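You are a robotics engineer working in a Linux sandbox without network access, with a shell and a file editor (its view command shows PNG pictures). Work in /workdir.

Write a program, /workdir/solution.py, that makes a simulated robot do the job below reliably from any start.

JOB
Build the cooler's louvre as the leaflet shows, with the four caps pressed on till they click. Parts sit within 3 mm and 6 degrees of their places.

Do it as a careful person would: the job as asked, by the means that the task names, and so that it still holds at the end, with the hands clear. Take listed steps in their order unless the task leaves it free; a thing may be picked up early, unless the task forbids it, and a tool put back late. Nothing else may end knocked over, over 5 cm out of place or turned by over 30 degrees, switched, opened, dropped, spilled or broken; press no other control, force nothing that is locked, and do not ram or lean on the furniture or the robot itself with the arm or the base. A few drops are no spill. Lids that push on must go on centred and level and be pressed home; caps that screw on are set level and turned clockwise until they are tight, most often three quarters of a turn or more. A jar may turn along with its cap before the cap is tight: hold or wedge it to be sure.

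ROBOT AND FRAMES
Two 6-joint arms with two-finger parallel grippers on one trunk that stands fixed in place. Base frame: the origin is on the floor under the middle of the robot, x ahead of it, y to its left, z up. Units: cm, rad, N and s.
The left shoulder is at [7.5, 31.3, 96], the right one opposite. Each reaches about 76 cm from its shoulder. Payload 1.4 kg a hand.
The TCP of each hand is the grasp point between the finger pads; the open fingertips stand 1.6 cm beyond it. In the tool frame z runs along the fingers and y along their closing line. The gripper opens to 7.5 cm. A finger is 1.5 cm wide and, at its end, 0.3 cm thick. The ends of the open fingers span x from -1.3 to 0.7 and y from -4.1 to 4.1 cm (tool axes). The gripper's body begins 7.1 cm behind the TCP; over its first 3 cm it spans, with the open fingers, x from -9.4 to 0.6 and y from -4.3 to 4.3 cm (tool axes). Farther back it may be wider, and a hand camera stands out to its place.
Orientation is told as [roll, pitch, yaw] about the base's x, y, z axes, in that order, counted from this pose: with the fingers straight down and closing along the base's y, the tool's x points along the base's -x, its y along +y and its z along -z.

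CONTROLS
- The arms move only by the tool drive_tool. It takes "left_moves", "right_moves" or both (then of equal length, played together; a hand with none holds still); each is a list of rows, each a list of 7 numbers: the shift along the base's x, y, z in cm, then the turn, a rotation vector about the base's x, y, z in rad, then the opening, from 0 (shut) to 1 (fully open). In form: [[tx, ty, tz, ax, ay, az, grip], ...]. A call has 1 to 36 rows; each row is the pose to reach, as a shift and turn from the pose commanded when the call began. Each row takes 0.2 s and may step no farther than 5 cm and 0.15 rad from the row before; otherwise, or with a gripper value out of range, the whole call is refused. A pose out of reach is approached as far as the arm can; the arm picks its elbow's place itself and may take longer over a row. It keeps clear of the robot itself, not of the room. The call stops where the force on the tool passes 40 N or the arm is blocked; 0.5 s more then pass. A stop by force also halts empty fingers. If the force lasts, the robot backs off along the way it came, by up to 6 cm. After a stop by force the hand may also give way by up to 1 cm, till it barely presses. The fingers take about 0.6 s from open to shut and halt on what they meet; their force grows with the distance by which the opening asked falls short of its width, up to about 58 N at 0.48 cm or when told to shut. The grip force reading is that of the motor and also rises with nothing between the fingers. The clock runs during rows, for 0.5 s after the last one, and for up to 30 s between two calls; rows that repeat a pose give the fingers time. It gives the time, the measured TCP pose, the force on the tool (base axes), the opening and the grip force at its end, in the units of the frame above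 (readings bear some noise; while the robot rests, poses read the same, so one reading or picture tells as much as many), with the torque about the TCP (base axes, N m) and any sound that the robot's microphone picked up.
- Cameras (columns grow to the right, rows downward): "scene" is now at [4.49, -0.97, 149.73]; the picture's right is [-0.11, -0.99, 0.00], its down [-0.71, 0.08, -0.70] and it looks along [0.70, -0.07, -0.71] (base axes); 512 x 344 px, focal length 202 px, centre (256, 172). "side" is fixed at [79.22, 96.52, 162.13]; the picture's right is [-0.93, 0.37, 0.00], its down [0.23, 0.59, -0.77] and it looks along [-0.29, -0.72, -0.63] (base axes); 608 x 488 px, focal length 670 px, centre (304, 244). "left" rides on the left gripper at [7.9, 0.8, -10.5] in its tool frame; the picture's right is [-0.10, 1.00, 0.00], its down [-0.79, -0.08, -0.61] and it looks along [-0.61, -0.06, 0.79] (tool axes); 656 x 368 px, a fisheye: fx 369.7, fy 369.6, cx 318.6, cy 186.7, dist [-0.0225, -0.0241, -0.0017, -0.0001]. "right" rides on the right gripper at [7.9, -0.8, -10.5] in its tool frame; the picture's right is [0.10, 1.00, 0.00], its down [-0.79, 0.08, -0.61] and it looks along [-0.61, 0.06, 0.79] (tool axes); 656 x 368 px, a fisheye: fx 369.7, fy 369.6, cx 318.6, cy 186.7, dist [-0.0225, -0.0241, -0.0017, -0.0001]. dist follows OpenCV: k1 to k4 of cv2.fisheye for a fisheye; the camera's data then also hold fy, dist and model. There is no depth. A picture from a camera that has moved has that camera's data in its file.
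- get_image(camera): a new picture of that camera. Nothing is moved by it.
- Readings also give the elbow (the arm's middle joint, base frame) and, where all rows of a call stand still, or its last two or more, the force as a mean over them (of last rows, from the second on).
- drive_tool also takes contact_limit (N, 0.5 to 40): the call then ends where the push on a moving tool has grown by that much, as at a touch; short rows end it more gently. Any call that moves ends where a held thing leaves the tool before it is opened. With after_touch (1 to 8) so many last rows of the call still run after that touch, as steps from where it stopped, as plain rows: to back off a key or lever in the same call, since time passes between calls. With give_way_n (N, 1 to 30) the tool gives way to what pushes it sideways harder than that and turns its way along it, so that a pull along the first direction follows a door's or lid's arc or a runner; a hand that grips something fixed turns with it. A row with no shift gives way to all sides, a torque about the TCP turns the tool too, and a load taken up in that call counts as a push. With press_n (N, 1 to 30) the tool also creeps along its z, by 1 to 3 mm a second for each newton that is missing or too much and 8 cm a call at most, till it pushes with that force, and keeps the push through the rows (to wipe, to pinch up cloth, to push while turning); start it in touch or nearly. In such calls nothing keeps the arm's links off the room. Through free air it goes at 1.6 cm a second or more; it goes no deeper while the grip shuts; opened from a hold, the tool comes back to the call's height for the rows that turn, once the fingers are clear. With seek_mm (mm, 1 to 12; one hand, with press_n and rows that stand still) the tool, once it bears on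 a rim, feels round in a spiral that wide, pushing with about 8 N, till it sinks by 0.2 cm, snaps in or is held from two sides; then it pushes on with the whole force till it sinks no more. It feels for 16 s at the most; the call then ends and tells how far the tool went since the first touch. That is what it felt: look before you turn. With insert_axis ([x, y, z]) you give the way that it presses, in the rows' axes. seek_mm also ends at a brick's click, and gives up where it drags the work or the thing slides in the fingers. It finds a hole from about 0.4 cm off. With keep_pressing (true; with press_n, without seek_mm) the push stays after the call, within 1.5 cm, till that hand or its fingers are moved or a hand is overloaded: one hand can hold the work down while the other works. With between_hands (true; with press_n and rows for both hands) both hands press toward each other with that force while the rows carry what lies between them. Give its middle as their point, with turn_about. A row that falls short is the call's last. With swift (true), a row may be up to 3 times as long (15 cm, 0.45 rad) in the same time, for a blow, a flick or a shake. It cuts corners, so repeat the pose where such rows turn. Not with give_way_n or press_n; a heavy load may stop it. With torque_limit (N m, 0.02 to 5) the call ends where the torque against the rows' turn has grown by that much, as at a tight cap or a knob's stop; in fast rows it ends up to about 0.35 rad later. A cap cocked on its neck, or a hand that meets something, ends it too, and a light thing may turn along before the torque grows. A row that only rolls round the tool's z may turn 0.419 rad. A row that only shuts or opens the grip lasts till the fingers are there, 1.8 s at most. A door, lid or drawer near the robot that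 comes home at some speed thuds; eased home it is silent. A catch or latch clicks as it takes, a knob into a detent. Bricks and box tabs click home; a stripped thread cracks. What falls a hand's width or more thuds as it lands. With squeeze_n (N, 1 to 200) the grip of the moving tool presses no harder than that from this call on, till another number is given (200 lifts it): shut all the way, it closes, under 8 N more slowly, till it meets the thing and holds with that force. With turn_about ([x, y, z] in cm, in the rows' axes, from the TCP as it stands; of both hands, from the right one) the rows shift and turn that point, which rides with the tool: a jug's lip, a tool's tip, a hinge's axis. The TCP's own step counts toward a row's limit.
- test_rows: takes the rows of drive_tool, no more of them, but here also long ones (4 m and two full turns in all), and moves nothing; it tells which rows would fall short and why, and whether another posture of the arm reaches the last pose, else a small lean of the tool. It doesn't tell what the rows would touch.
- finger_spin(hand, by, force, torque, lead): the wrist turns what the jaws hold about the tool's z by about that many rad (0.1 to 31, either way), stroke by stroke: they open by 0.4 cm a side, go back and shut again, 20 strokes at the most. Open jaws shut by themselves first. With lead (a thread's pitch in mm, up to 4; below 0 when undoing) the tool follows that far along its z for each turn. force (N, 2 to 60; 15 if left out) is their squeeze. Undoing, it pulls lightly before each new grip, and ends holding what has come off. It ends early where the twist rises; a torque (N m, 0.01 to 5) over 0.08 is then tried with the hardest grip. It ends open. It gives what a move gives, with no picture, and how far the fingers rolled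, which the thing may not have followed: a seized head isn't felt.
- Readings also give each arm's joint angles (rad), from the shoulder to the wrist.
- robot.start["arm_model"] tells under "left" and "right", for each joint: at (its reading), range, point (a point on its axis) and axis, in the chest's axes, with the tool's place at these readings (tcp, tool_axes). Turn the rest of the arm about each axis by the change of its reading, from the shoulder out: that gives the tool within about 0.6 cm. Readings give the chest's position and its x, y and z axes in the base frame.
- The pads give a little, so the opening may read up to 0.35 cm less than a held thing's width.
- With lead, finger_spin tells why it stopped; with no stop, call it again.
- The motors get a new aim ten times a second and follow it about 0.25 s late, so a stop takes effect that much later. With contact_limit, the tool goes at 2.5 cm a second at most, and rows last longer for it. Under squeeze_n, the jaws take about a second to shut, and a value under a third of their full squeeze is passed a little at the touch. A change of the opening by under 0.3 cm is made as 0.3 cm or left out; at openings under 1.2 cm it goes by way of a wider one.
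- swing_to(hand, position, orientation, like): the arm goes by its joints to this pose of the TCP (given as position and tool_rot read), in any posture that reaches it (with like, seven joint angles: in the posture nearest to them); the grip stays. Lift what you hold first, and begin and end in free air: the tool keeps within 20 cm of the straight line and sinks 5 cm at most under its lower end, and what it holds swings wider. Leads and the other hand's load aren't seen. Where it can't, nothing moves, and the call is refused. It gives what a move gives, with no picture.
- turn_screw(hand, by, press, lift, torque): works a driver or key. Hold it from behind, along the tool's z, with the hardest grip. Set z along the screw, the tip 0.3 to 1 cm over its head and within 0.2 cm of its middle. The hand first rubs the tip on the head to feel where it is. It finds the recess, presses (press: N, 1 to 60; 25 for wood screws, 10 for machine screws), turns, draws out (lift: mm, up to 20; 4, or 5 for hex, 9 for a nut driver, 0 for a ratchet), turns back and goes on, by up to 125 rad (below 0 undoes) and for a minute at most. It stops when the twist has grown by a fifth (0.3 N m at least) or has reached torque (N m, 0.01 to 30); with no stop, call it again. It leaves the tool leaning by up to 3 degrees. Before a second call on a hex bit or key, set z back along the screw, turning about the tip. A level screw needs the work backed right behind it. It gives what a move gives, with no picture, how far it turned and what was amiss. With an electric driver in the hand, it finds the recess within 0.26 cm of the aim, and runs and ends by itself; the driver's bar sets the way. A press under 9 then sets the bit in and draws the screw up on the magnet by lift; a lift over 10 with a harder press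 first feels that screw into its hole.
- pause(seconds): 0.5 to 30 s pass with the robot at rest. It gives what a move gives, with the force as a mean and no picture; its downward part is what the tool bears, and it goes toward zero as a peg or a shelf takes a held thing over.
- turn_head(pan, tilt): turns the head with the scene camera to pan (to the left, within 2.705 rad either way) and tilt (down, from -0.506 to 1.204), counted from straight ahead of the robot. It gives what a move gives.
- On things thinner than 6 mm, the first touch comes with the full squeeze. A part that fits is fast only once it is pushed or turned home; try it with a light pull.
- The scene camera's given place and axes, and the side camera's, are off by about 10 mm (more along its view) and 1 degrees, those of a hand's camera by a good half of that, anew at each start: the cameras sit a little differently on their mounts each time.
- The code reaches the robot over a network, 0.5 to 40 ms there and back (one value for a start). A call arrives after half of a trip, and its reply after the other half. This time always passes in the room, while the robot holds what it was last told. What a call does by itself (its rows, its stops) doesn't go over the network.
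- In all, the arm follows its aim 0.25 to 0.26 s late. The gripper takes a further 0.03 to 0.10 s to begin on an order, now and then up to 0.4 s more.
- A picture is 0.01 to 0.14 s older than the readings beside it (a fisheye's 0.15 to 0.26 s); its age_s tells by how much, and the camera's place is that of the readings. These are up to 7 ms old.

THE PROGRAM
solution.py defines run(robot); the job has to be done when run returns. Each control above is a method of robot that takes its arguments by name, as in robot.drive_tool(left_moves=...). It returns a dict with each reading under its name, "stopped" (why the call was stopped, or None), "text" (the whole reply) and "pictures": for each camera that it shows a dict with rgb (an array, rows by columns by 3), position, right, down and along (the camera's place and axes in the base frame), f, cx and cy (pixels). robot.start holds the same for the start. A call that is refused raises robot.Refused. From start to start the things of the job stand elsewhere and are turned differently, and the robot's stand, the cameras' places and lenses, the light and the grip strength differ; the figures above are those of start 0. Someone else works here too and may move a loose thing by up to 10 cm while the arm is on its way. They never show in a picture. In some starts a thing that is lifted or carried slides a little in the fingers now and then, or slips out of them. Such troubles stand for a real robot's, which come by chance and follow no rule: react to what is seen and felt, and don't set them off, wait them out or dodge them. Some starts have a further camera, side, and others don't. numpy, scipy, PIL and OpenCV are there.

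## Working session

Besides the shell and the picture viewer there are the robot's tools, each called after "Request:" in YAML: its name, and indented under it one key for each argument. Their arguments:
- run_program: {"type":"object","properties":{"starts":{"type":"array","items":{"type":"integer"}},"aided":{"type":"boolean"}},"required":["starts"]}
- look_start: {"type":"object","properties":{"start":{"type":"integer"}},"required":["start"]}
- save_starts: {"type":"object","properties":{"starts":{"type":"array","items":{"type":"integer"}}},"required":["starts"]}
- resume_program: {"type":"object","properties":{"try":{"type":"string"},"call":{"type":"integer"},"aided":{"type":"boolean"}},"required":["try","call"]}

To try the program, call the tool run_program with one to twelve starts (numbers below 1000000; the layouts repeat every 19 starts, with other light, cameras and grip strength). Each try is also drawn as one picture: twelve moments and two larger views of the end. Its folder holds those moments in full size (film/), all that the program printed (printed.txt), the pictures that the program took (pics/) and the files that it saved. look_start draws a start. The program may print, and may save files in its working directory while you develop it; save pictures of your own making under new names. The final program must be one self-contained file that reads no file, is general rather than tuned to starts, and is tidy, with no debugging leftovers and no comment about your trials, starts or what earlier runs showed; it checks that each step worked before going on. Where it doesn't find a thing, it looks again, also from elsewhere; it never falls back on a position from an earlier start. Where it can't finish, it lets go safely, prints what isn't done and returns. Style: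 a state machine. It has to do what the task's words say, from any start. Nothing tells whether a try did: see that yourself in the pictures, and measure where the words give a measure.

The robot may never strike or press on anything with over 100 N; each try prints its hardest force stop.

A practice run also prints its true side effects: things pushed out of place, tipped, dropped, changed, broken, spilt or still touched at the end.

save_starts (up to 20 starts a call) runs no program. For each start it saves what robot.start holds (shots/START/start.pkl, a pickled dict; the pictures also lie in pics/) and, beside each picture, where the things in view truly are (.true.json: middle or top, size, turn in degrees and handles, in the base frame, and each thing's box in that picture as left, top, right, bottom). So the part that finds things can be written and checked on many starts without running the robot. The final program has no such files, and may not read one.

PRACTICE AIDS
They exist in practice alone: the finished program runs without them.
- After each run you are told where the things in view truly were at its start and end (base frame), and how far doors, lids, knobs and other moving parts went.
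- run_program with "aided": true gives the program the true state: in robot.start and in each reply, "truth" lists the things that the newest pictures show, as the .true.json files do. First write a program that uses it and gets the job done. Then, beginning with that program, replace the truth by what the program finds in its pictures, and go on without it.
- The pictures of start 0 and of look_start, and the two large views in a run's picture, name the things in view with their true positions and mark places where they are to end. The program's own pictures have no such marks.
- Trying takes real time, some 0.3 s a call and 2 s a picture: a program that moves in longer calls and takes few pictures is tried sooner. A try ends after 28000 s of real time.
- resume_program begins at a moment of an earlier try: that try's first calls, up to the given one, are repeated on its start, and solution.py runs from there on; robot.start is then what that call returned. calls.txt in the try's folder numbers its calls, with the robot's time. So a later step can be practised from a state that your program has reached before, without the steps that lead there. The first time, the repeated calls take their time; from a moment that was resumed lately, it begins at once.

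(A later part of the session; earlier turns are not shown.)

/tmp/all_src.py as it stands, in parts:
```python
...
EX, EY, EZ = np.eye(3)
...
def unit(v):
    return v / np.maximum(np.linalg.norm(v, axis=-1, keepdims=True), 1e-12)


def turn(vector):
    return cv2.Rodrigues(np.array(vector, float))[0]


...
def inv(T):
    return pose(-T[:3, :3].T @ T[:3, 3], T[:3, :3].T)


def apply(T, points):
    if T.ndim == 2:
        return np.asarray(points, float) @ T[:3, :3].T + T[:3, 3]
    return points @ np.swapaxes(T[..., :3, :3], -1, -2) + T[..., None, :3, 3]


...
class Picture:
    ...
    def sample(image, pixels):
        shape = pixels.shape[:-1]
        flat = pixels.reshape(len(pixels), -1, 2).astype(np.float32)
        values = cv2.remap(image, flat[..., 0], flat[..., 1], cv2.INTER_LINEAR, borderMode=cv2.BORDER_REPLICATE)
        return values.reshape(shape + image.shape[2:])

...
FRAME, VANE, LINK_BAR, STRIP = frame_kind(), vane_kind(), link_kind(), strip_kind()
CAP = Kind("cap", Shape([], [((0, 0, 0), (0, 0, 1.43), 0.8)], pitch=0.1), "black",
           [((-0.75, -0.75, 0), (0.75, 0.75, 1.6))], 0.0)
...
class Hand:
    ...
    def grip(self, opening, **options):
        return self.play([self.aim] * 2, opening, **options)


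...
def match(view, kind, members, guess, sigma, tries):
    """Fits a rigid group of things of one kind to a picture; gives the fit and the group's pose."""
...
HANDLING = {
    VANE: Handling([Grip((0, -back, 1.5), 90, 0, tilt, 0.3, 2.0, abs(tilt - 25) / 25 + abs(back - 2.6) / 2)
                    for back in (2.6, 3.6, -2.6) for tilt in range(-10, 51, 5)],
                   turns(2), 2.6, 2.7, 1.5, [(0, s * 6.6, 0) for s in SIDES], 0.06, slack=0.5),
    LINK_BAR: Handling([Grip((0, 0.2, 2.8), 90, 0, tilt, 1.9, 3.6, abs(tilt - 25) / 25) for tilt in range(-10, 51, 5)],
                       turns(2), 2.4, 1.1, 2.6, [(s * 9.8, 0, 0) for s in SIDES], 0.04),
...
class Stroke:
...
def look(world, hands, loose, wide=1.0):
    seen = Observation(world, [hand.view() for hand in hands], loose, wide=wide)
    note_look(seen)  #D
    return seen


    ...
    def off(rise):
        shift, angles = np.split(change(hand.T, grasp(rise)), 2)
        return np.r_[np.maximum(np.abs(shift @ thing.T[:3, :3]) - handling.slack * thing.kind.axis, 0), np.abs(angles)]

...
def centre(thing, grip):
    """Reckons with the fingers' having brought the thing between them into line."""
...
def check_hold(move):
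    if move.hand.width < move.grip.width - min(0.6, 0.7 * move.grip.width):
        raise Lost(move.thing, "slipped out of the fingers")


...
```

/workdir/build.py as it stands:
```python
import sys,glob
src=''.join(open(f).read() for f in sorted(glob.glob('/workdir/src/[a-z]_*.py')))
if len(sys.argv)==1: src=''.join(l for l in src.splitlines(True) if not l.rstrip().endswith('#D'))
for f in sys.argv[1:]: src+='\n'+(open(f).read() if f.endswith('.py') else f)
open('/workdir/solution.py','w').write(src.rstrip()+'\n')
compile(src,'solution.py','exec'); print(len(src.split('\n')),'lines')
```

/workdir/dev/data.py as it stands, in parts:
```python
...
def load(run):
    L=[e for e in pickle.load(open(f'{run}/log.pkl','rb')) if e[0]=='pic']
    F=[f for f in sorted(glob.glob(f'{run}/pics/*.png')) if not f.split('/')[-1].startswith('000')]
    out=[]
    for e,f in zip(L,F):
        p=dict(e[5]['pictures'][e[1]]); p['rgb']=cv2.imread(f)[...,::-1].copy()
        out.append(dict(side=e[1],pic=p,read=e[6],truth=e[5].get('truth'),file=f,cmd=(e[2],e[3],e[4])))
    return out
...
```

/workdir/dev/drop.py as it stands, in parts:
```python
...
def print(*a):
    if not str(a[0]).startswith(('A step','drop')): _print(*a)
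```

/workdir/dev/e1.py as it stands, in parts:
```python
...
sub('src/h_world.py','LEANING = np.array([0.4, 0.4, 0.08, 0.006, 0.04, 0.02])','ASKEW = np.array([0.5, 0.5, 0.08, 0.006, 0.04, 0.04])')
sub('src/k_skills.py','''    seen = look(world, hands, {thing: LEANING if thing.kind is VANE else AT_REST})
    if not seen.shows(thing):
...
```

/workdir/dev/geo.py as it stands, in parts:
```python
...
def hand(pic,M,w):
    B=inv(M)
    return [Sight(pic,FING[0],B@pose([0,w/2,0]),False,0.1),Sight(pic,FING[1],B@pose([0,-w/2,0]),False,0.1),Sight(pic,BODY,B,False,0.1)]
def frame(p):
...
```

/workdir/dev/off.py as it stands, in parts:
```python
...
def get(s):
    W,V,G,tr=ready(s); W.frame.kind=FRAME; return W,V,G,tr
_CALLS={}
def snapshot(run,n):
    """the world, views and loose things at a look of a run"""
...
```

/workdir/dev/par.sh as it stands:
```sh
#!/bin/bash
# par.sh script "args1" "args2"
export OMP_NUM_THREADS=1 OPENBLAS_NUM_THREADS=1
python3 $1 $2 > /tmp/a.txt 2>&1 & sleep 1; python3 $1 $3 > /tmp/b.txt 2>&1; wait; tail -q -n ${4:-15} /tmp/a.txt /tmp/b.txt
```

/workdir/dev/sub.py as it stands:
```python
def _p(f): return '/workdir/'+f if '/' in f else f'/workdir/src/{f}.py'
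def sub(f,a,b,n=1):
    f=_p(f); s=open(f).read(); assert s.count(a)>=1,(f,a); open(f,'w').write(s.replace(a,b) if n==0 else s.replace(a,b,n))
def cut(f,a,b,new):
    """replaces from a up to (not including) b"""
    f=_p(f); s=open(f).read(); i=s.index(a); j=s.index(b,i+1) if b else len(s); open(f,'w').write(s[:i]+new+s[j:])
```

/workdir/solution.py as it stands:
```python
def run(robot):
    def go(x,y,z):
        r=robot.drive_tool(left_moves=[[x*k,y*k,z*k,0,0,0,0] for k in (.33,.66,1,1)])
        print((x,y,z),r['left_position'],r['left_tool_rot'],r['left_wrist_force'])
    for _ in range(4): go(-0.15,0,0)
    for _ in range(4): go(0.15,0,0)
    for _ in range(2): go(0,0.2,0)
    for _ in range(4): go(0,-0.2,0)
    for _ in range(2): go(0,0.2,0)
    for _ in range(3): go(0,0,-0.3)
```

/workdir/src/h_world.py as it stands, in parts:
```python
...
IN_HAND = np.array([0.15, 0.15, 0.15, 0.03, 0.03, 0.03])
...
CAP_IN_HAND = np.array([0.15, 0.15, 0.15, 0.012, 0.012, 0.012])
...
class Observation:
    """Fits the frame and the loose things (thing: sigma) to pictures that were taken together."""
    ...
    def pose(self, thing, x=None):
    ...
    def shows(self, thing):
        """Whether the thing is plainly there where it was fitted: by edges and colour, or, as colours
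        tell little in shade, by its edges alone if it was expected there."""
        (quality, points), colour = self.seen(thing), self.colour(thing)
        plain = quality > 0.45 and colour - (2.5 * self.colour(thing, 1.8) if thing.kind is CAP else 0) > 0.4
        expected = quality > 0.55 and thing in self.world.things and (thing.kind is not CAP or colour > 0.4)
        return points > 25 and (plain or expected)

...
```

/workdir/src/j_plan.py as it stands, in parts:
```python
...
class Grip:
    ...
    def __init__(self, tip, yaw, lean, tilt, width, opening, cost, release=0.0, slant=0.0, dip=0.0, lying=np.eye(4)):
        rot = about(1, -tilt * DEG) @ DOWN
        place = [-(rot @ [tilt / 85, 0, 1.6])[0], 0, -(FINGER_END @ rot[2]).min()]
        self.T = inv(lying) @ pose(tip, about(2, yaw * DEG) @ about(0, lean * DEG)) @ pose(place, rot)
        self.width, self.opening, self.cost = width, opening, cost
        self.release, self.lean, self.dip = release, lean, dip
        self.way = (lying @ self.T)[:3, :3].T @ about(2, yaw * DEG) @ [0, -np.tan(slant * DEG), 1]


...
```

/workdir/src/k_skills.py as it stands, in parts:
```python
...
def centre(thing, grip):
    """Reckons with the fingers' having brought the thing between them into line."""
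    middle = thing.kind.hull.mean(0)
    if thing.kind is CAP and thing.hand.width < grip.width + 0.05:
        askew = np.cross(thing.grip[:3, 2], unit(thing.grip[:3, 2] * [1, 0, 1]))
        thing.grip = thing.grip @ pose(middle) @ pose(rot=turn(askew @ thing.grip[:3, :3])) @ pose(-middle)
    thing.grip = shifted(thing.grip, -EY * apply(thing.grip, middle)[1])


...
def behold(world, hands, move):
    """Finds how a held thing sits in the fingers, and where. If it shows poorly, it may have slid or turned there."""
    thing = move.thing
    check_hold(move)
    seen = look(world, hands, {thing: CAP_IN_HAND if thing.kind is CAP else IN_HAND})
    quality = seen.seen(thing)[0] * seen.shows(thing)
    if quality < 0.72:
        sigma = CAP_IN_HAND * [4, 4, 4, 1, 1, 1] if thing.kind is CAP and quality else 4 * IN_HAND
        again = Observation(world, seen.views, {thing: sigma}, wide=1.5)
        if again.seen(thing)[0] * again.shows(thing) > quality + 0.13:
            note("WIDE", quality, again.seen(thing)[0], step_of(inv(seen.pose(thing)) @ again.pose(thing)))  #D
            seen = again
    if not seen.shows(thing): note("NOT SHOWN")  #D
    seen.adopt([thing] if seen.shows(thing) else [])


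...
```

```bash
cd /workdir/dev && grep -n "IN_HAND\|^AT_REST\|^LET_GO\|^ASKEW\|CAMERA_SIGMA =" ../src/h_world.py; cat > t79.py <<'E'
from dry import *
import glob,re
out=[]
for d in sorted(glob.glob('/workdir/runs/0[23][0-9]_start*')):
    if not os.path.exists(d+'/snaps.pkl') or d.split('/')[-1]<'024': continue
    try: S=pickle.load(open(d+'/snaps.pkl','rb'))
    except Exception: continue
    for l in open(d+'/notes.txt'):
        m=re.match(r'\[(\d+)\] (IN|HELD UP) \[(.*?)\]',l)
        if not m or int(m[1]) not in S: continue
        s=S[int(m[1])]; v=np.array(m[3].split(),float)
        held=[t for t in s['things'] if t[2]]; F=[t for t in s['things'] if t[0]=='frame'][0][1]
        if not held or held[0][0]!='vane': continue
        g=held[0][3]; loc=(inv(F)@held[0][1])[:3,3]
        if abs(loc[1])>1 or abs(loc[0])>11 or abs(g[1,0])<.9: continue
        sg=np.sign(g[2,1]-g[0,1])
        pts=apply(g,np.array([(0,-8*sg,2.6),(0,-3*sg,2.6),(0,8*sg,2.6),(0,-3*sg,0)]))[:,1]
        out.append((d.split('/')[-1],int(m[1]),m[2],held[0][2],v[2],pts))
A=np.array([o[5] for o in out if o[2]=='IN']); print(len(A),A.mean(0).round(2),A.std(0).round(2),np.percentile(abs(A),[90,99],axis=0).round(2))
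G={}
for o in out:
    if o[2]=='IN': G.setdefault((o[0],o[3]),[]).append(o[5])
print('within',np.sqrt(np.mean([np.var(v,axis=0,ddof=1) for v in G.values() if len(v)>3],0)).round(2),'between',np.std([np.mean(v,0) for v in G.values() if len(v)>3],0).round(2))
for o in out:
    if o[2]!='IN': print(o[0],o[1],o[3][0],o[4],o[5].round(2),np.mean(G.get((o[0],o[3]),[[0]]),0).round(2))
E
python3 t79.py
```

```text
3:CAMERA_SIGMA = np.array([0.3, 0.3, 0.3, 0.012, 0.012, 0.012])
4:AT_REST = np.array([0.4, 0.4, 0.08, 0.006, 0.006, 0.02])
6:ASKEW = np.array([0.5, 0.5, 0.2, 0.015, 0.04, 0.04])
7:IN_HAND = np.array([0.15, 0.15, 0.15, 0.03, 0.03, 0.03])
8:LET_GO = np.array([0.1, 0.1, 0.15, 0.015, 0.03, 0.01])
9:CAP_IN_HAND = np.array([0.15, 0.15, 0.15, 0.012, 0.012, 0.012])
477 [-0.03 -0.03 -0.05 -0.03] [0.03 0.02 0.04 0.02] [[0.06 0.06 0.1  0.05]
 [0.08 0.08 0.13 0.09]]
within [0.01 0.01 0.03 0.01] between [0.03 0.02 0.03 0.02]
024_start103 180 l 2.26 [-0.03 -0.03 -0.02 -0.03] [-0.03 -0.03 -0.03 -0.03]
024_start114 135 l 1.14 [ 0.09 -0.18 -0.77 -0.19] [-0.02 -0.03 -0.06 -0.03]
024_start114 169 l 1.33 [ 0.08 -0.18 -0.73 -0.19] [-0.02 -0.03 -0.06 -0.03]
024_start114 190 l 2.11 [ 0.08 -0.18 -0.74 -0.19] [-0.02 -0.03 -0.06 -0.03]
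024_start114 233 l 1.33 [ 0.08 -0.2  -0.8  -0.21] [-0.02 -0.03 -0.06 -0.03]
024_start114 260 l 1.36 [ 0.08 -0.18 -0.76 -0.2 ] [-0.02 -0.03 -0.06 -0.03]
024_start114 303 l 2.54 [ 0.09 -0.15 -0.69 -0.17] [-0.02 -0.03 -0.06 -0.03]
024_start114 327 l 1.33 [ 0.08 -0.18 -0.76 -0.2 ] [-0.02 -0.03 -0.06 -0.03]
024_start114 347 l 1.3 [ 0.08 -0.17 -0.74 -0.2 ] [-0.02 -0.03 -0.06 -0.03]
024_start114 391 l 2.52 [ 0.03 -0.22 -0.77 -0.18] [-0.02 -0.03 -0.06 -0.03]
024_start114 408 l 1.18 [ 0.08 -0.18 -0.75 -0.2 ] [-0.02 -0.03 -0.06 -0.03]
024_start114 444 l 2.61 [-0.   -0.01 -0.03 -0.03] [-0.02 -0.03 -0.06 -0.03]
024_start114 455 l 0.73 [-0.01 -0.03 -0.08 -0.03] [-0.02 -0.03 -0.06 -0.03]
024_start115 330 l 2.14 [-0.06 -0.06 -0.05 -0.05] [-0.06 -0.05 -0.04 -0.05]
024_start124 275 l 0.74 [-0.43 -0.32 -0.09 -0.16] [-0.06 -0.07 -0.1  -0.05]
025_start109 111 l 2.23 [-0.06 -0.06 -0.06 -0.06] [-0.06 -0.06 -0.06 -0.06]
025_start109 226 l 2.19 [-0.08 -0.07 -0.03 -0.07] [-0.06 -0.06 -0.06 -0.06]
025_start140 366 l 0.34 [-0.05 -0.06 -0.07 -0.05] [-0.04 -0.05 -0.08 -0.05]
025_start89 315 l 2.24 [-0.06 -0.04 -0.01 -0.05] [-0.05 -0.05 -0.05 -0.05]
027_start160 137 l 2.3 [-0.03 -0.02 -0.   -0.02] [-0.02 -0.02 -0.01 -0.02]
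027_start89 219 l 2.26 [-0.07 -0.05  0.   -0.05] [-0.06 -0.05 -0.04 -0.05]
027_start89 288 l 2.18 [-0.08 -0.06 -0.01 -0.05] [-0.06 -0.05 -0.04 -0.05]
028_start163 339 l 2.2 [-0.06 -0.05 -0.02 -0.05] [-0.04 -0.04 -0.05 -0.05]
028_start165 205 l 2.24 [-0.05 -0.04 -0.02 -0.05] [-0.04 -0.05 -0.06 -0.05]
029_start167 131 l 2.24 [-0.05 -0.05 -0.04 -0.04] [-0.03 -0.04 -0.07 -0.04]
029_start168 44 l 0.49 [-0.02 -0.05 -0.1  -0.04] [-0.03 -0.05 -0.09 -0.04]
029_start168 57 l 0.48 [-0.03 -0.05 -0.09 -0.04] [-0.03 -0.05 -0.09 -0.04]
029_start175 101 l 0.44 [-0.04 -0.02  0.02 -0.03] [-0.04 -0.03 -0.01 -0.03]
029_start182 288 l 2.22 [-0.03 -0.03 -0.02 -0.03] [-0.03 -0.03 -0.04 -0.03]
037_start178 428 l 2.2 [-0.04 -0.05 -0.08 -0.05] [-0.03 -0.05 -0.08 -0.05]
037_start191 156 l 0.47 [-0.03 -0.02 -0.   -0.03] [-0.03 -0.02 -0.01 -0.02]
037_start193 330 l 1.32 [ 0.04 -0.25 -0.89 -0.27] [-0.02 -0.04 -0.08 -0.03]
037_start193 337 l 1.28 [ 0.03 -0.21 -0.75 -0.24] [-0.02 -0.04 -0.08 -0.03]
037_start193 350 l 1.4 [ 0.05 -0.27 -0.98 -0.3 ] [-0.02 -0.04 -0.08 -0.03]
037_start193 364 l 1.4 [ 0.04 -0.27 -0.97 -0.29] [-0.02 -0.04 -0.08 -0.03]
037_start193 375 l 1.37 [ 0.04 -0.27 -0.95 -0.29] [-0.02 -0.04 -0.08 -0.03]
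037_start193 382 l 1.32 [ 0.05 -0.26 -0.95 -0.29] [-0.02 -0.04 -0.08 -0.03]
037_start193 395 l 1.33 [ 0.03 -0.24 -0.85 -0.26] [-0.02 -0.04 -0.08 -0.03]
037_start193 405 l 1.36 [ 0.05 -0.27 -0.98 -0.3 ] [-0.02 -0.04 -0.08 -0.03]
037_start193 422 l 1.42 [ 0.05 -0.27 -0.99 -0.29] [-0.02 -0.04 -0.08 -0.03]
037_start193 429 l 1.31 [ 0.05 -0.25 -0.93 -0.29] [-0.02 -0.04 -0.08 -0.03]
037_start193 662 l 2.17 [-0.02 -0.04 -0.07 -0.03] [-0.02 -0.04 -0.08 -0.03]
```

```bash
cd /workdir/dev && cat > /tmp/e.py <<'E'
from sub import *
sub('h_world','''CAP_IN_HAND = np.array([0.15, 0.15, 0.15, 0.012, 0.012, 0.012])
''','''CAP_IN_HAND = np.array([0.15, 0.15, 0.15, 0.012, 0.012, 0.012])
BLADE_IN_HAND = np.array([0.05, 0.15, 0.15, 0.03, 0.008, 0.005])
''')
sub('k_skills','''    middle = thing.kind.hull.mean(0)
    if thing.kind is CAP and thing.hand.width < grip.width + 0.05:
        askew = np.cross(thing.grip[:3, 2], unit(thing.grip[:3, 2] * [1, 0, 1]))
        thing.grip = thing.grip @ pose(middle) @ pose(rot=turn(askew @ thing.grip[:3, :3])) @ pose(-middle)
''','''    middle, askew = thing.kind.hull.mean(0), np.zeros(3)
    if grip.flat:
        askew = np.cross(thing.grip[:3, 0], unit(thing.grip[:3, 0] * EY))
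    elif thing.kind is CAP and thing.hand.width < grip.width + 0.05:
        askew = np.cross(thing.grip[:3, 2], unit(thing.grip[:3, 2] * [1, 0, 1]))
    thing.grip = thing.grip @ pose(middle, turn(askew @ thing.grip[:3, :3])) @ pose(-middle)
''')
sub('k_skills','''    thing = move.thing
    check_hold(move)
    seen = look(world, hands, {thing: CAP_IN_HAND if thing.kind is CAP else IN_HAND})
    quality = seen.seen(thing)[0] * seen.shows(thing)
    if quality < 0.72:
        sigma = CAP_IN_HAND * [4, 4, 4, 1, 1, 1] if thing.kind is CAP and quality else 4 * IN_HAND
        again = Observation(world, seen.views, {thing: sigma}, wide=1.5)
''','''    thing, sigma, sliding = move.thing, IN_HAND, 4
    check_hold(move)
    if move.grip.flat:
        centre(thing, move.grip)
        sigma, sliding = BLADE_IN_HAND, [1, 4, 4, 4, 1, 1]
    elif thing.kind is CAP:
        sigma, sliding = CAP_IN_HAND, [4, 4, 4, 1, 1, 1]
    seen = look(world, hands, {thing: sigma})
    quality = seen.seen(thing)[0] * seen.shows(thing)
    if quality < 0.72:
        again = Observation(world, seen.views, {thing: sigma * sliding if quality or move.grip.flat else 4 * IN_HAND}, wide=1.5)
''')
sub('j_plan','''        self.width, self.opening, self.cost = width, opening, cost
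''','''        self.width, self.opening, self.cost = width, opening, cost
        self.flat = width < 0.5                 # a blade that lies flat on both pads
''')
E
python3 - < /tmp/e.py; cat core.py | head -20; sed -n '/^class Thing/,/^class Obs/p' ../src/h_world.py
cat > t80.py <<'E'
from dry import *
import glob,re,random
def one(run,n):
    W,V,loose=snapshot(run,n); t=list(loose)[0]
    if t.kind is not VANE or not t.hand or abs(t.grip[1,0])<.9: return
    M=np.array([(0,-7,0),(0,7,0)]); res=[]
    for new in (0,1):
        if new: centre(t,HANDLING[VANE].grips[0])
        o=Observation(W,V,{t:BLADE_IN_HAND if new else IN_HAND})
        res.append((apply(inv(W.frame.T)@o.pose(t),M),[round(float(o.seen(t,[v])[0]),2) for v in V]))
    print(run,n,(res[1][0]-res[0][0]).round(2).ravel(),res[0][1],res[1][1],flush=True)
if sys.argv[1]=='a':
    for n in (319,323,330,337): one('037_start193',n)
    for n in (97,107,135,169): one('024_start114',n)
    one('024_start124',275)
random.seed(sys.argv[1]); R=[d.split('/')[-1] for d in glob.glob('/workdir/runs/03[17]_start*')+glob.glob('/workdir/runs/029_start*')]
for run in random.sample(sorted(R),4 if sys.argv[1]=='a' else 7):
    ns=[int(re.match(r'\[(\d+)',l)[1]) for l in open(f'/workdir/runs/{run}/notes.txt') if 'line vane' in l]
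    for n in random.sample(ns,3): one(run,n)
    import off; off._CALLS.clear()
E
./par.sh t80.py a b 30
```

```text
import glob,sys
_src=''.join(open(f).read() for f in sorted(glob.glob('/workdir/src/[a-z]_*.py')))
open('/tmp/all_src.py','w').write(_src)
exec(compile(_src,'/tmp/all_src.py','exec'))
from data import *
from mont import tile
np.set_printoptions(precision=3,suppress=True,linewidth=200)
def campose(p): 
    R=np.array([p['right'],p['down'],p['along']]).T
    u,s,vt=np.linalg.svd(R)
    return pose(p['position'],u@vt)
def toolpose(r,side): return pose(r[side+'_position'],Rotation.from_euler('xyz',r[side+'_tool_rot']).as_matrix()@DOWN)
def draw(pic,sets,s=2,gamma=0.6,box=None):
    im=cv2.resize((255*(pic.rgb[...,::-1]/255)**gamma).astype(np.uint8),None,fx=s,fy=s,interpolation=cv2.INTER_CUBIC)
    cols=[(0,255,0),(0,0,255),(0,255,255),(255,0,255),(255,255,0),(255,128,0)]
    for k,uv in enumerate(sets):
        for u in uv:
            x,y=np.round((u+0.5)*s-0.5).astype(int)
            if 0<=x<im.shape[1] and 0<=y<im.shape[0]: im[y:y+(s>2)+1,x:x+(s>2)+1]=cols[k%6]
    im=im[::-1,::-1].copy()
class Thing:
    """T is its pose; while a hand holds it, grip is its pose in the tool's axes. A fallen one may lie anyhow."""

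    def __init__(self, kind, T, place=None):
        self.kind, self._T, self.place = kind, T, place
        self.hand = self.grip = None
        self.misses, self.fallen = 0, False

    @property
    def T(self):
        return self.hand.T @ self.grip if self.hand else self._T

    @T.setter
    def T(self, T):
        if self.hand:
            self.grip = inv(self.hand.T) @ T
        self._T = T

    @property
    def seated(self):
        return getattr(self.place, "seat", False)

    def held_by(self, hand):
        T = self.T
        if self.hand:
            self.hand.load = None
        self.hand = hand
        if hand:
            hand.load = self
        self.T = T


class Observation:
037_start193 319 [ 0.01  0.04 -0.01 -0.71  0.09  0.18] [0.64, 0.78] [0.71, 0.51]
037_start193 323 [ 0.   -0.11  0.01 -0.9  -0.13 -0.55] [0.72, 0.78] [0.75, 0.91]
037_start193 330 [ 0.01 -0.07  0.01 -0.69 -0.1  -0.49] [0.54, 0.8] [0.67, 0.88]
037_start193 337 [-0.02 -0.07  0.03 -0.7  -0.1  -0.49] [0.5, 0.8] [0.71, 0.88]
024_start114 97 [ 0.01  0.01 -0.   -0.02  0.01 -0.01] [0.76, 0.74] [0.76, 0.73]
024_start114 107 [ 0.    0.   -0.   -0.01  0.   -0.  ] [0.78, 0.75] [0.78, 0.75]
024_start114 135 [-0.14 -0.02 -0.03 -0.44 -0.03 -0.26] [0.61, 0.61] [0.66, 0.66]
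024_start114 169 [ 0.01  0.15 -0.02 -0.66  0.13 -0.38] [0.84, 0.6] [0.72, 0.71]
024_start124 275 [ 0.09  0.07  0.   -0.03  0.07  0.44] [0.81, 0.75] [0.74, 0.85]
031_start171 308 [-0.   -0.02 -0.02  0.02 -0.02  0.02] [0.9, 0.91] [0.86, 0.92]
031_start171 279 [ 0. -0.  0. -0. -0. -0.] [0.87, 0.92] [0.87, 0.93]
031_start171 125 [ 0.01  0.01  0.05 -0.02  0.01 -0.  ] [0.7, 0.79] [0.71, 0.77]
037_start163 322 [-0.  0.  0. -0.  0. -0.] [0.86, 0.91] [0.85, 0.91]
037_start163 132 [ 0.    0.01 -0.02  0.03  0.01 -0.01] [0.76, 0.82] [0.71, 0.81]
037_start163 319 [-0.01  0.    0.07  0.01  0.    0.01] [0.84, 0.92] [0.78, 0.9]
029_start168 220 [ 0.02  0.    0.   -0.02  0.   -0.01] [0.78, 0.91] [0.8, 0.92]
029_start168 194 [ 0.    0.   -0.   -0.02  0.   -0.01] [0.74, 0.92] [0.77, 0.92]
029_start168 273 [ 0.    0.    0.   -0.01  0.   -0.01] [0.82, 0.91] [0.82, 0.92]
037_start191 126 [-0.    0.   -0.   -0.02  0.   -0.01] [0.81, 0.89] [0.81, 0.89]
037_start191 188 [-0.01 -0.02 -0.04  0.01 -0.02  0.03] [0.88, 0.9] [0.83, 0.89]
037_start191 383 [-0.   -0.02 -0.05  0.01 -0.02  0.03] [0.83, 0.93] [0.81, 0.93]
037_start195 123 [ 0.    0.    0.   -0.01  0.    0.01] [0.67, 0.82] [0.67, 0.83]
037_start195 36 [ 0.01  0.   -0.   -0.01  0.    0.  ] [0.75, 0.81] [0.75, 0.81]
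037_start195 95 [ 0.01  0.   -0.   -0.01  0.    0.  ] [0.59, 0.86] [0.62, 0.86]
029_start168 93 [ 0.02 -0.    0.   -0.04 -0.    0.01] [0.7, 0.82] [0.69, 0.81]
029_start168 169 [ 0.    0.   -0.   -0.02  0.   -0.  ] [0.7, 0.84] [0.67, 0.83]
029_start168 39 [ 0.    0.    0.   -0.03  0.   -0.01] [0.72, 0.92] [0.78, 0.93]
037_start178 434 [ 0.    0.   -0.   -0.02  0.   -0.01] [0.76, 0.92] [0.76, 0.92]
037_start178 213 [ 0.    0.01 -0.   -0.01  0.01  0.  ] [0.85, 0.86] [0.85, 0.84]
037_start178 209 [ 0.   -0.   -0.   -0.01 -0.    0.  ] [0.81, 0.86] [0.82, 0.86]
037_start193 388 [ 0.   -0.08  0.   -0.9  -0.1  -0.52] [0.69, 0.81] [0.79, 0.92]
037_start193 326 [ 0.   -0.02 -0.   -0.83 -0.06 -0.49] [0.69, 0.82] [0.78, 0.93]
037_start193 414 [-0.01 -0.07  0.01 -0.91 -0.09 -0.56] [0.76, 0.77] [0.79, 0.93]
029_start175 159 [-0. -0.  0.  0. -0. -0.] [0.85, 0.88] [0.86, 0.89]
029_start175 239 [-0.   -0.    0.    0.01 -0.    0.01] [0.84, 0.92] [0.81, 0.92]
029_start175 215 [-0.01 -0.    0.   -0.   -0.    0.  ] [0.77, 0.92] [0.76, 0.92]
037_start190 260 [ 0.01 -0.01  0.   -0.04 -0.01  0.02] [0.74, 0.81] [0.76, 0.81]
037_start190 411 [ 0.01 -0.    0.   -0.01 -0.   -0.01] [0.81, 0.89] [0.79, 0.89]
037_start190 383 [ 0.   -0.    0.01 -0.   -0.    0.03] [0.84, 0.91] [0.85, 0.91]
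029_start169 243 [-0.    0.   -0.   -0.01  0.    0.01] [0.87, 0.82] [0.88, 0.81]
029_start169 247 [-0.   -0.   -0.   -0.01 -0.    0.01] [0.87, 0.8] [0.87, 0.8]
029_start169 399 [ 0.    0.    0.   -0.01  0.    0.  ] [0.86, 0.89] [0.86, 0.89]
```

```bash
cd /workdir/dev && cat > t81.py <<'E'
from dry import *
import glob,re
out=[]
for d in sorted(glob.glob('/workdir/runs/0[23][0-9]_start*')):
    if not os.path.exists(d+'/snaps.pkl') or d.split('/')[-1]<'027': continue
    try: S=pickle.load(open(d+'/snaps.pkl','rb'))
    except Exception: continue
    for l in open(d+'/notes.txt'):
        m=re.match(r'\[(\d+)\] (IN|HELD UP) \[(.*?)\]',l)
        if not m or int(m[1]) not in S: continue
        s=S[int(m[1])]; v=np.array(m[3].split(),float)
        held=[t for t in s['things'] if t[2]]; F=[t for t in s['things'] if t[0]=='frame'][0][1]
        if not held or held[0][0]=='vane': continue
        k=held[0][0]; g=held[0][3]; loc=(inv(F)@held[0][1])[:3,3]
        if abs(loc[1])>9 or abs(loc[0])>14: continue
        pts={'link bar':[(0,0,3.3),(0,10,3.3),(0,0,-6.7)],'keeper strip':[(-12,0,.5),(0,0,.5),(12,0,.5)],'cap':[(0,0,0),(0,0,.8),(0,0,1.6)]}[k]
        out.append((d.split('/')[-1],int(m[1]),m[2],k,v[2],apply(g,np.array(pts))[:,1]*(1 if held[0][2]=='left' else -1)))
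for k in ('link bar','keeper strip','cap'):
    A=np.array([o[5] for o in out if o[2]=='IN' and o[3]==k]); print(k,len(A),sum(o[2]!='IN' and o[3]==k for o in out),A.mean(0).round(2),A.std(0).round(2),abs(A).max(0).round(2))
    last=None
    for o in out:
        if o[2]!='IN' and o[3]==k and (o[0],o[1]//40)!=last: print('  ',o[0],o[1],o[4],o[5].round(2)); last=o[0],o[1]//40
E
python3 t81.py
```

```text
link bar 39 0 [ 0.02  0.02 -0.02] [0.03 0.04 0.03] [0.06 0.1  0.09]
keeper strip 111 24 [-0.05 -0.02  0.01] [0.04 0.02 0.02] [0.28 0.13 0.07]
   027_start153 382 2.02 [-0.07 -0.03  0.01]
   027_start89 451 2.06 [-0.07 -0.03  0.02]
   027_start89 490 2.08 [-0.08 -0.03  0.03]
   027_start89 532 2.12 [-0.07 -0.03  0.02]
   027_start89 568 2.12 [-0.08 -0.02  0.03]
   028_start161 321 2.03 [-0.06  0.    0.07]
   028_start176 295 2.1 [-0.05 -0.02  0.02]
   031_start171 370 1.99 [-0.05 -0.02  0.02]
   031_start171 409 2.03 [-0.05 -0.02  0.01]
   031_start179 311 1.99 [-0.05 -0.02  0.02]
   034_start9 678 2.07 [-0.06 -0.05 -0.03]
   034_start9 686 1.9 [-0.06 -0.04 -0.03]
   036_start12 325 1.81 [-0.04 -0.01  0.01]
   036_start14 572 2.12 [-0.06  0.    0.06]
   037_start191 471 1.66 [-0.11 -0.03  0.06]
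   037_start191 492 1.87 [-0.13 -0.03  0.07]
   037_start191 524 1.85 [-0.11 -0.1  -0.09]
   037_start192 503 1.99 [-0.03 -0.01  0.02]
   037_start194 360 1.99 [-0.04 -0.02 -0.01]
cap 161 165 [-0.02 -0.02 -0.02] [0.04 0.03 0.03] [0.32 0.27 0.24]
   028_start154 507 1.01 [-0.01 -0.02 -0.02]
   029_start175 439 1.04 [-0.03 -0.04 -0.05]
   029_start182 562 1.02 [-0.02 -0.02 -0.03]
   031_start181 536 1.03 [-0.04 -0.04 -0.03]
   037_start163 622 1.03 [-0.03 -0.03 -0.03]
   037_start190 722 1.05 [-0.02 -0.02 -0.03]
   037_start192 721 1.14 [-0.07 -0.07 -0.07]
   037_start192 773 1.23 [-0.05 -0.14 -0.23]
   037_start192 803 1.18 [-0.04 -0.11 -0.19]
   037_start192 894 1.27 [-0.11 -0.11 -0.1 ]
   037_start192 922 1.4 [-0.17 -0.15 -0.14]
   037_start192 961 1.25 [-0.09 -0.11 -0.12]
   037_start192 1006 1.14 [-0.11 -0.08 -0.05]
   037_start192 1147 1.19 [ 0.   -0.   -0.01]
   037_start192 1160 1.22 [-0.02 -0.02 -0.03]
   037_start192 1203 1.2 [-0.01 -0.02 -0.03]
   037_start192 1251 1.23 [-0.02 -0.03 -0.03]
   037_start192 1290 1.19 [-0.02 -0.02 -0.03]
   037_start192 1328 1.37 [-0.02 -0.05 -0.07]
   037_start192 1360 1.19 [-0.02 -0.06 -0.09]
   037_start192 1645 1.33 [0.07 0.04 0.02]
   037_start192 1680 1.15 [ 0.02 -0.02 -0.06]
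   037_start192 1727 1.15 [0.11 0.07 0.03]
   037_start192 1762 1.17 [0.46 0.41 0.36]
   037_start192 1868 1.32 [-0.04 -0.04 -0.04]
   037_start192 1883 1.28 [-0.04 -0.04 -0.03]
   037_start192 1923 1.3 [-0.04 -0.03 -0.02]
   037_start192 1997 1.28 [0.1  0.11 0.11]
   037_start192 2006 1.28 [-0.01 -0.    0.01]
   037_start192 2050 1.23 [-0.09 -0.08 -0.07]
   037_start194 618 1.27 [-0.13 -0.06  0.01]
   037_start194 643 1.32 [-0.14 -0.05  0.04]
   037_start194 684 1.31 [-0.14 -0.03  0.08]
   037_start194 720 1.26 [-0.15 -0.02  0.11]
   037_start194 795 1.29 [-0.05 -0.05 -0.05]
   037_start194 805 1.24 [-0.03 -0.04 -0.04]
   037_start194 843 1.39 [-0.01 -0.01 -0.  ]
   037_start194 895 1.23 [0.06 0.08 0.09]
   037_start194 957 1.29 [0.04 0.04 0.04]
   037_start194 970 1.34 [0.04 0.05 0.05]
   037_start194 1000 1.31 [-0.04 -0.03 -0.03]
   037_start194 1044 1.27 [-0.    0.01  0.01]
   037_start194 1094 1.26 [0.07 0.09 0.11]
   037_start194 1267 1.21 [0.06 0.05 0.05]
   037_start194 1282 1.22 [-0.11 -0.11 -0.12]
   037_start194 1333 1.23 [0.02 0.01 0.  ]
   037_start194 1365 1.23 [0.06 0.05 0.04]
   037_start194 1439 1.14 [-0.01  0.01  0.04]
   037_start194 1449 1.12 [-0.    0.01  0.03]
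   037_start194 1482 1.2 [-0.01 -0.    0.  ]
   037_start194 1531 1.24 [ 0. -0. -0.]
   037_start194 1563 1.16 [-0.01 -0.01 -0.01]
   037_start194 1601 1.22 [-0.    0.    0.01]
   037_start194 1660 1.27 [0.01 0.02 0.02]
   037_start194 1683 1.27 [-0.01  0.01  0.03]
   037_start194 1727 1.25 [-0.08 -0.03  0.02]
   037_start194 1771 1.26 [-0.04  0.03  0.09]
   037_start194 1815 1.23 [0.04 0.04 0.05]
   037_start194 1841 1.23 [0.06 0.08 0.09]
   037_start194 1887 1.3 [-0.15 -0.09 -0.03]
   037_start194 1926 1.31 [-0.16 -0.09 -0.01]
   037_start194 2007 1.0 [-0.02 -0.02 -0.02]
   037_start194 2046 1.21 [-0.01 -0.01 -0.01]
   037_start194 2093 1.1 [-0.01 -0.01 -0.01]
   037_start194 2120 1.16 [-0.01 -0.01 -0.01]
   037_start194 2198 1.34 [-0.08 -0.09 -0.1 ]
   037_start194 2221 1.19 [-0.06 -0.08 -0.1 ]
   037_start194 2257 1.09 [-0.05 -0.09 -0.12]
   037_start194 2282 1.36 [-0.08 -0.12 -0.16]
   037_start194 2334 1.45 [-0.05 -0.09 -0.13]
   037_start194 2366 1.22 [-0.01 -0.02 -0.03]
   037_start195 461 0.98 [-0.01 -0.01 -0.01]
```

```bash
cd /workdir && python3 build.py dev/rec.py && df -h /workdir | tail -1
```

```text
2685 lines
/dev/vda        252G   13G   69G  16% /
```

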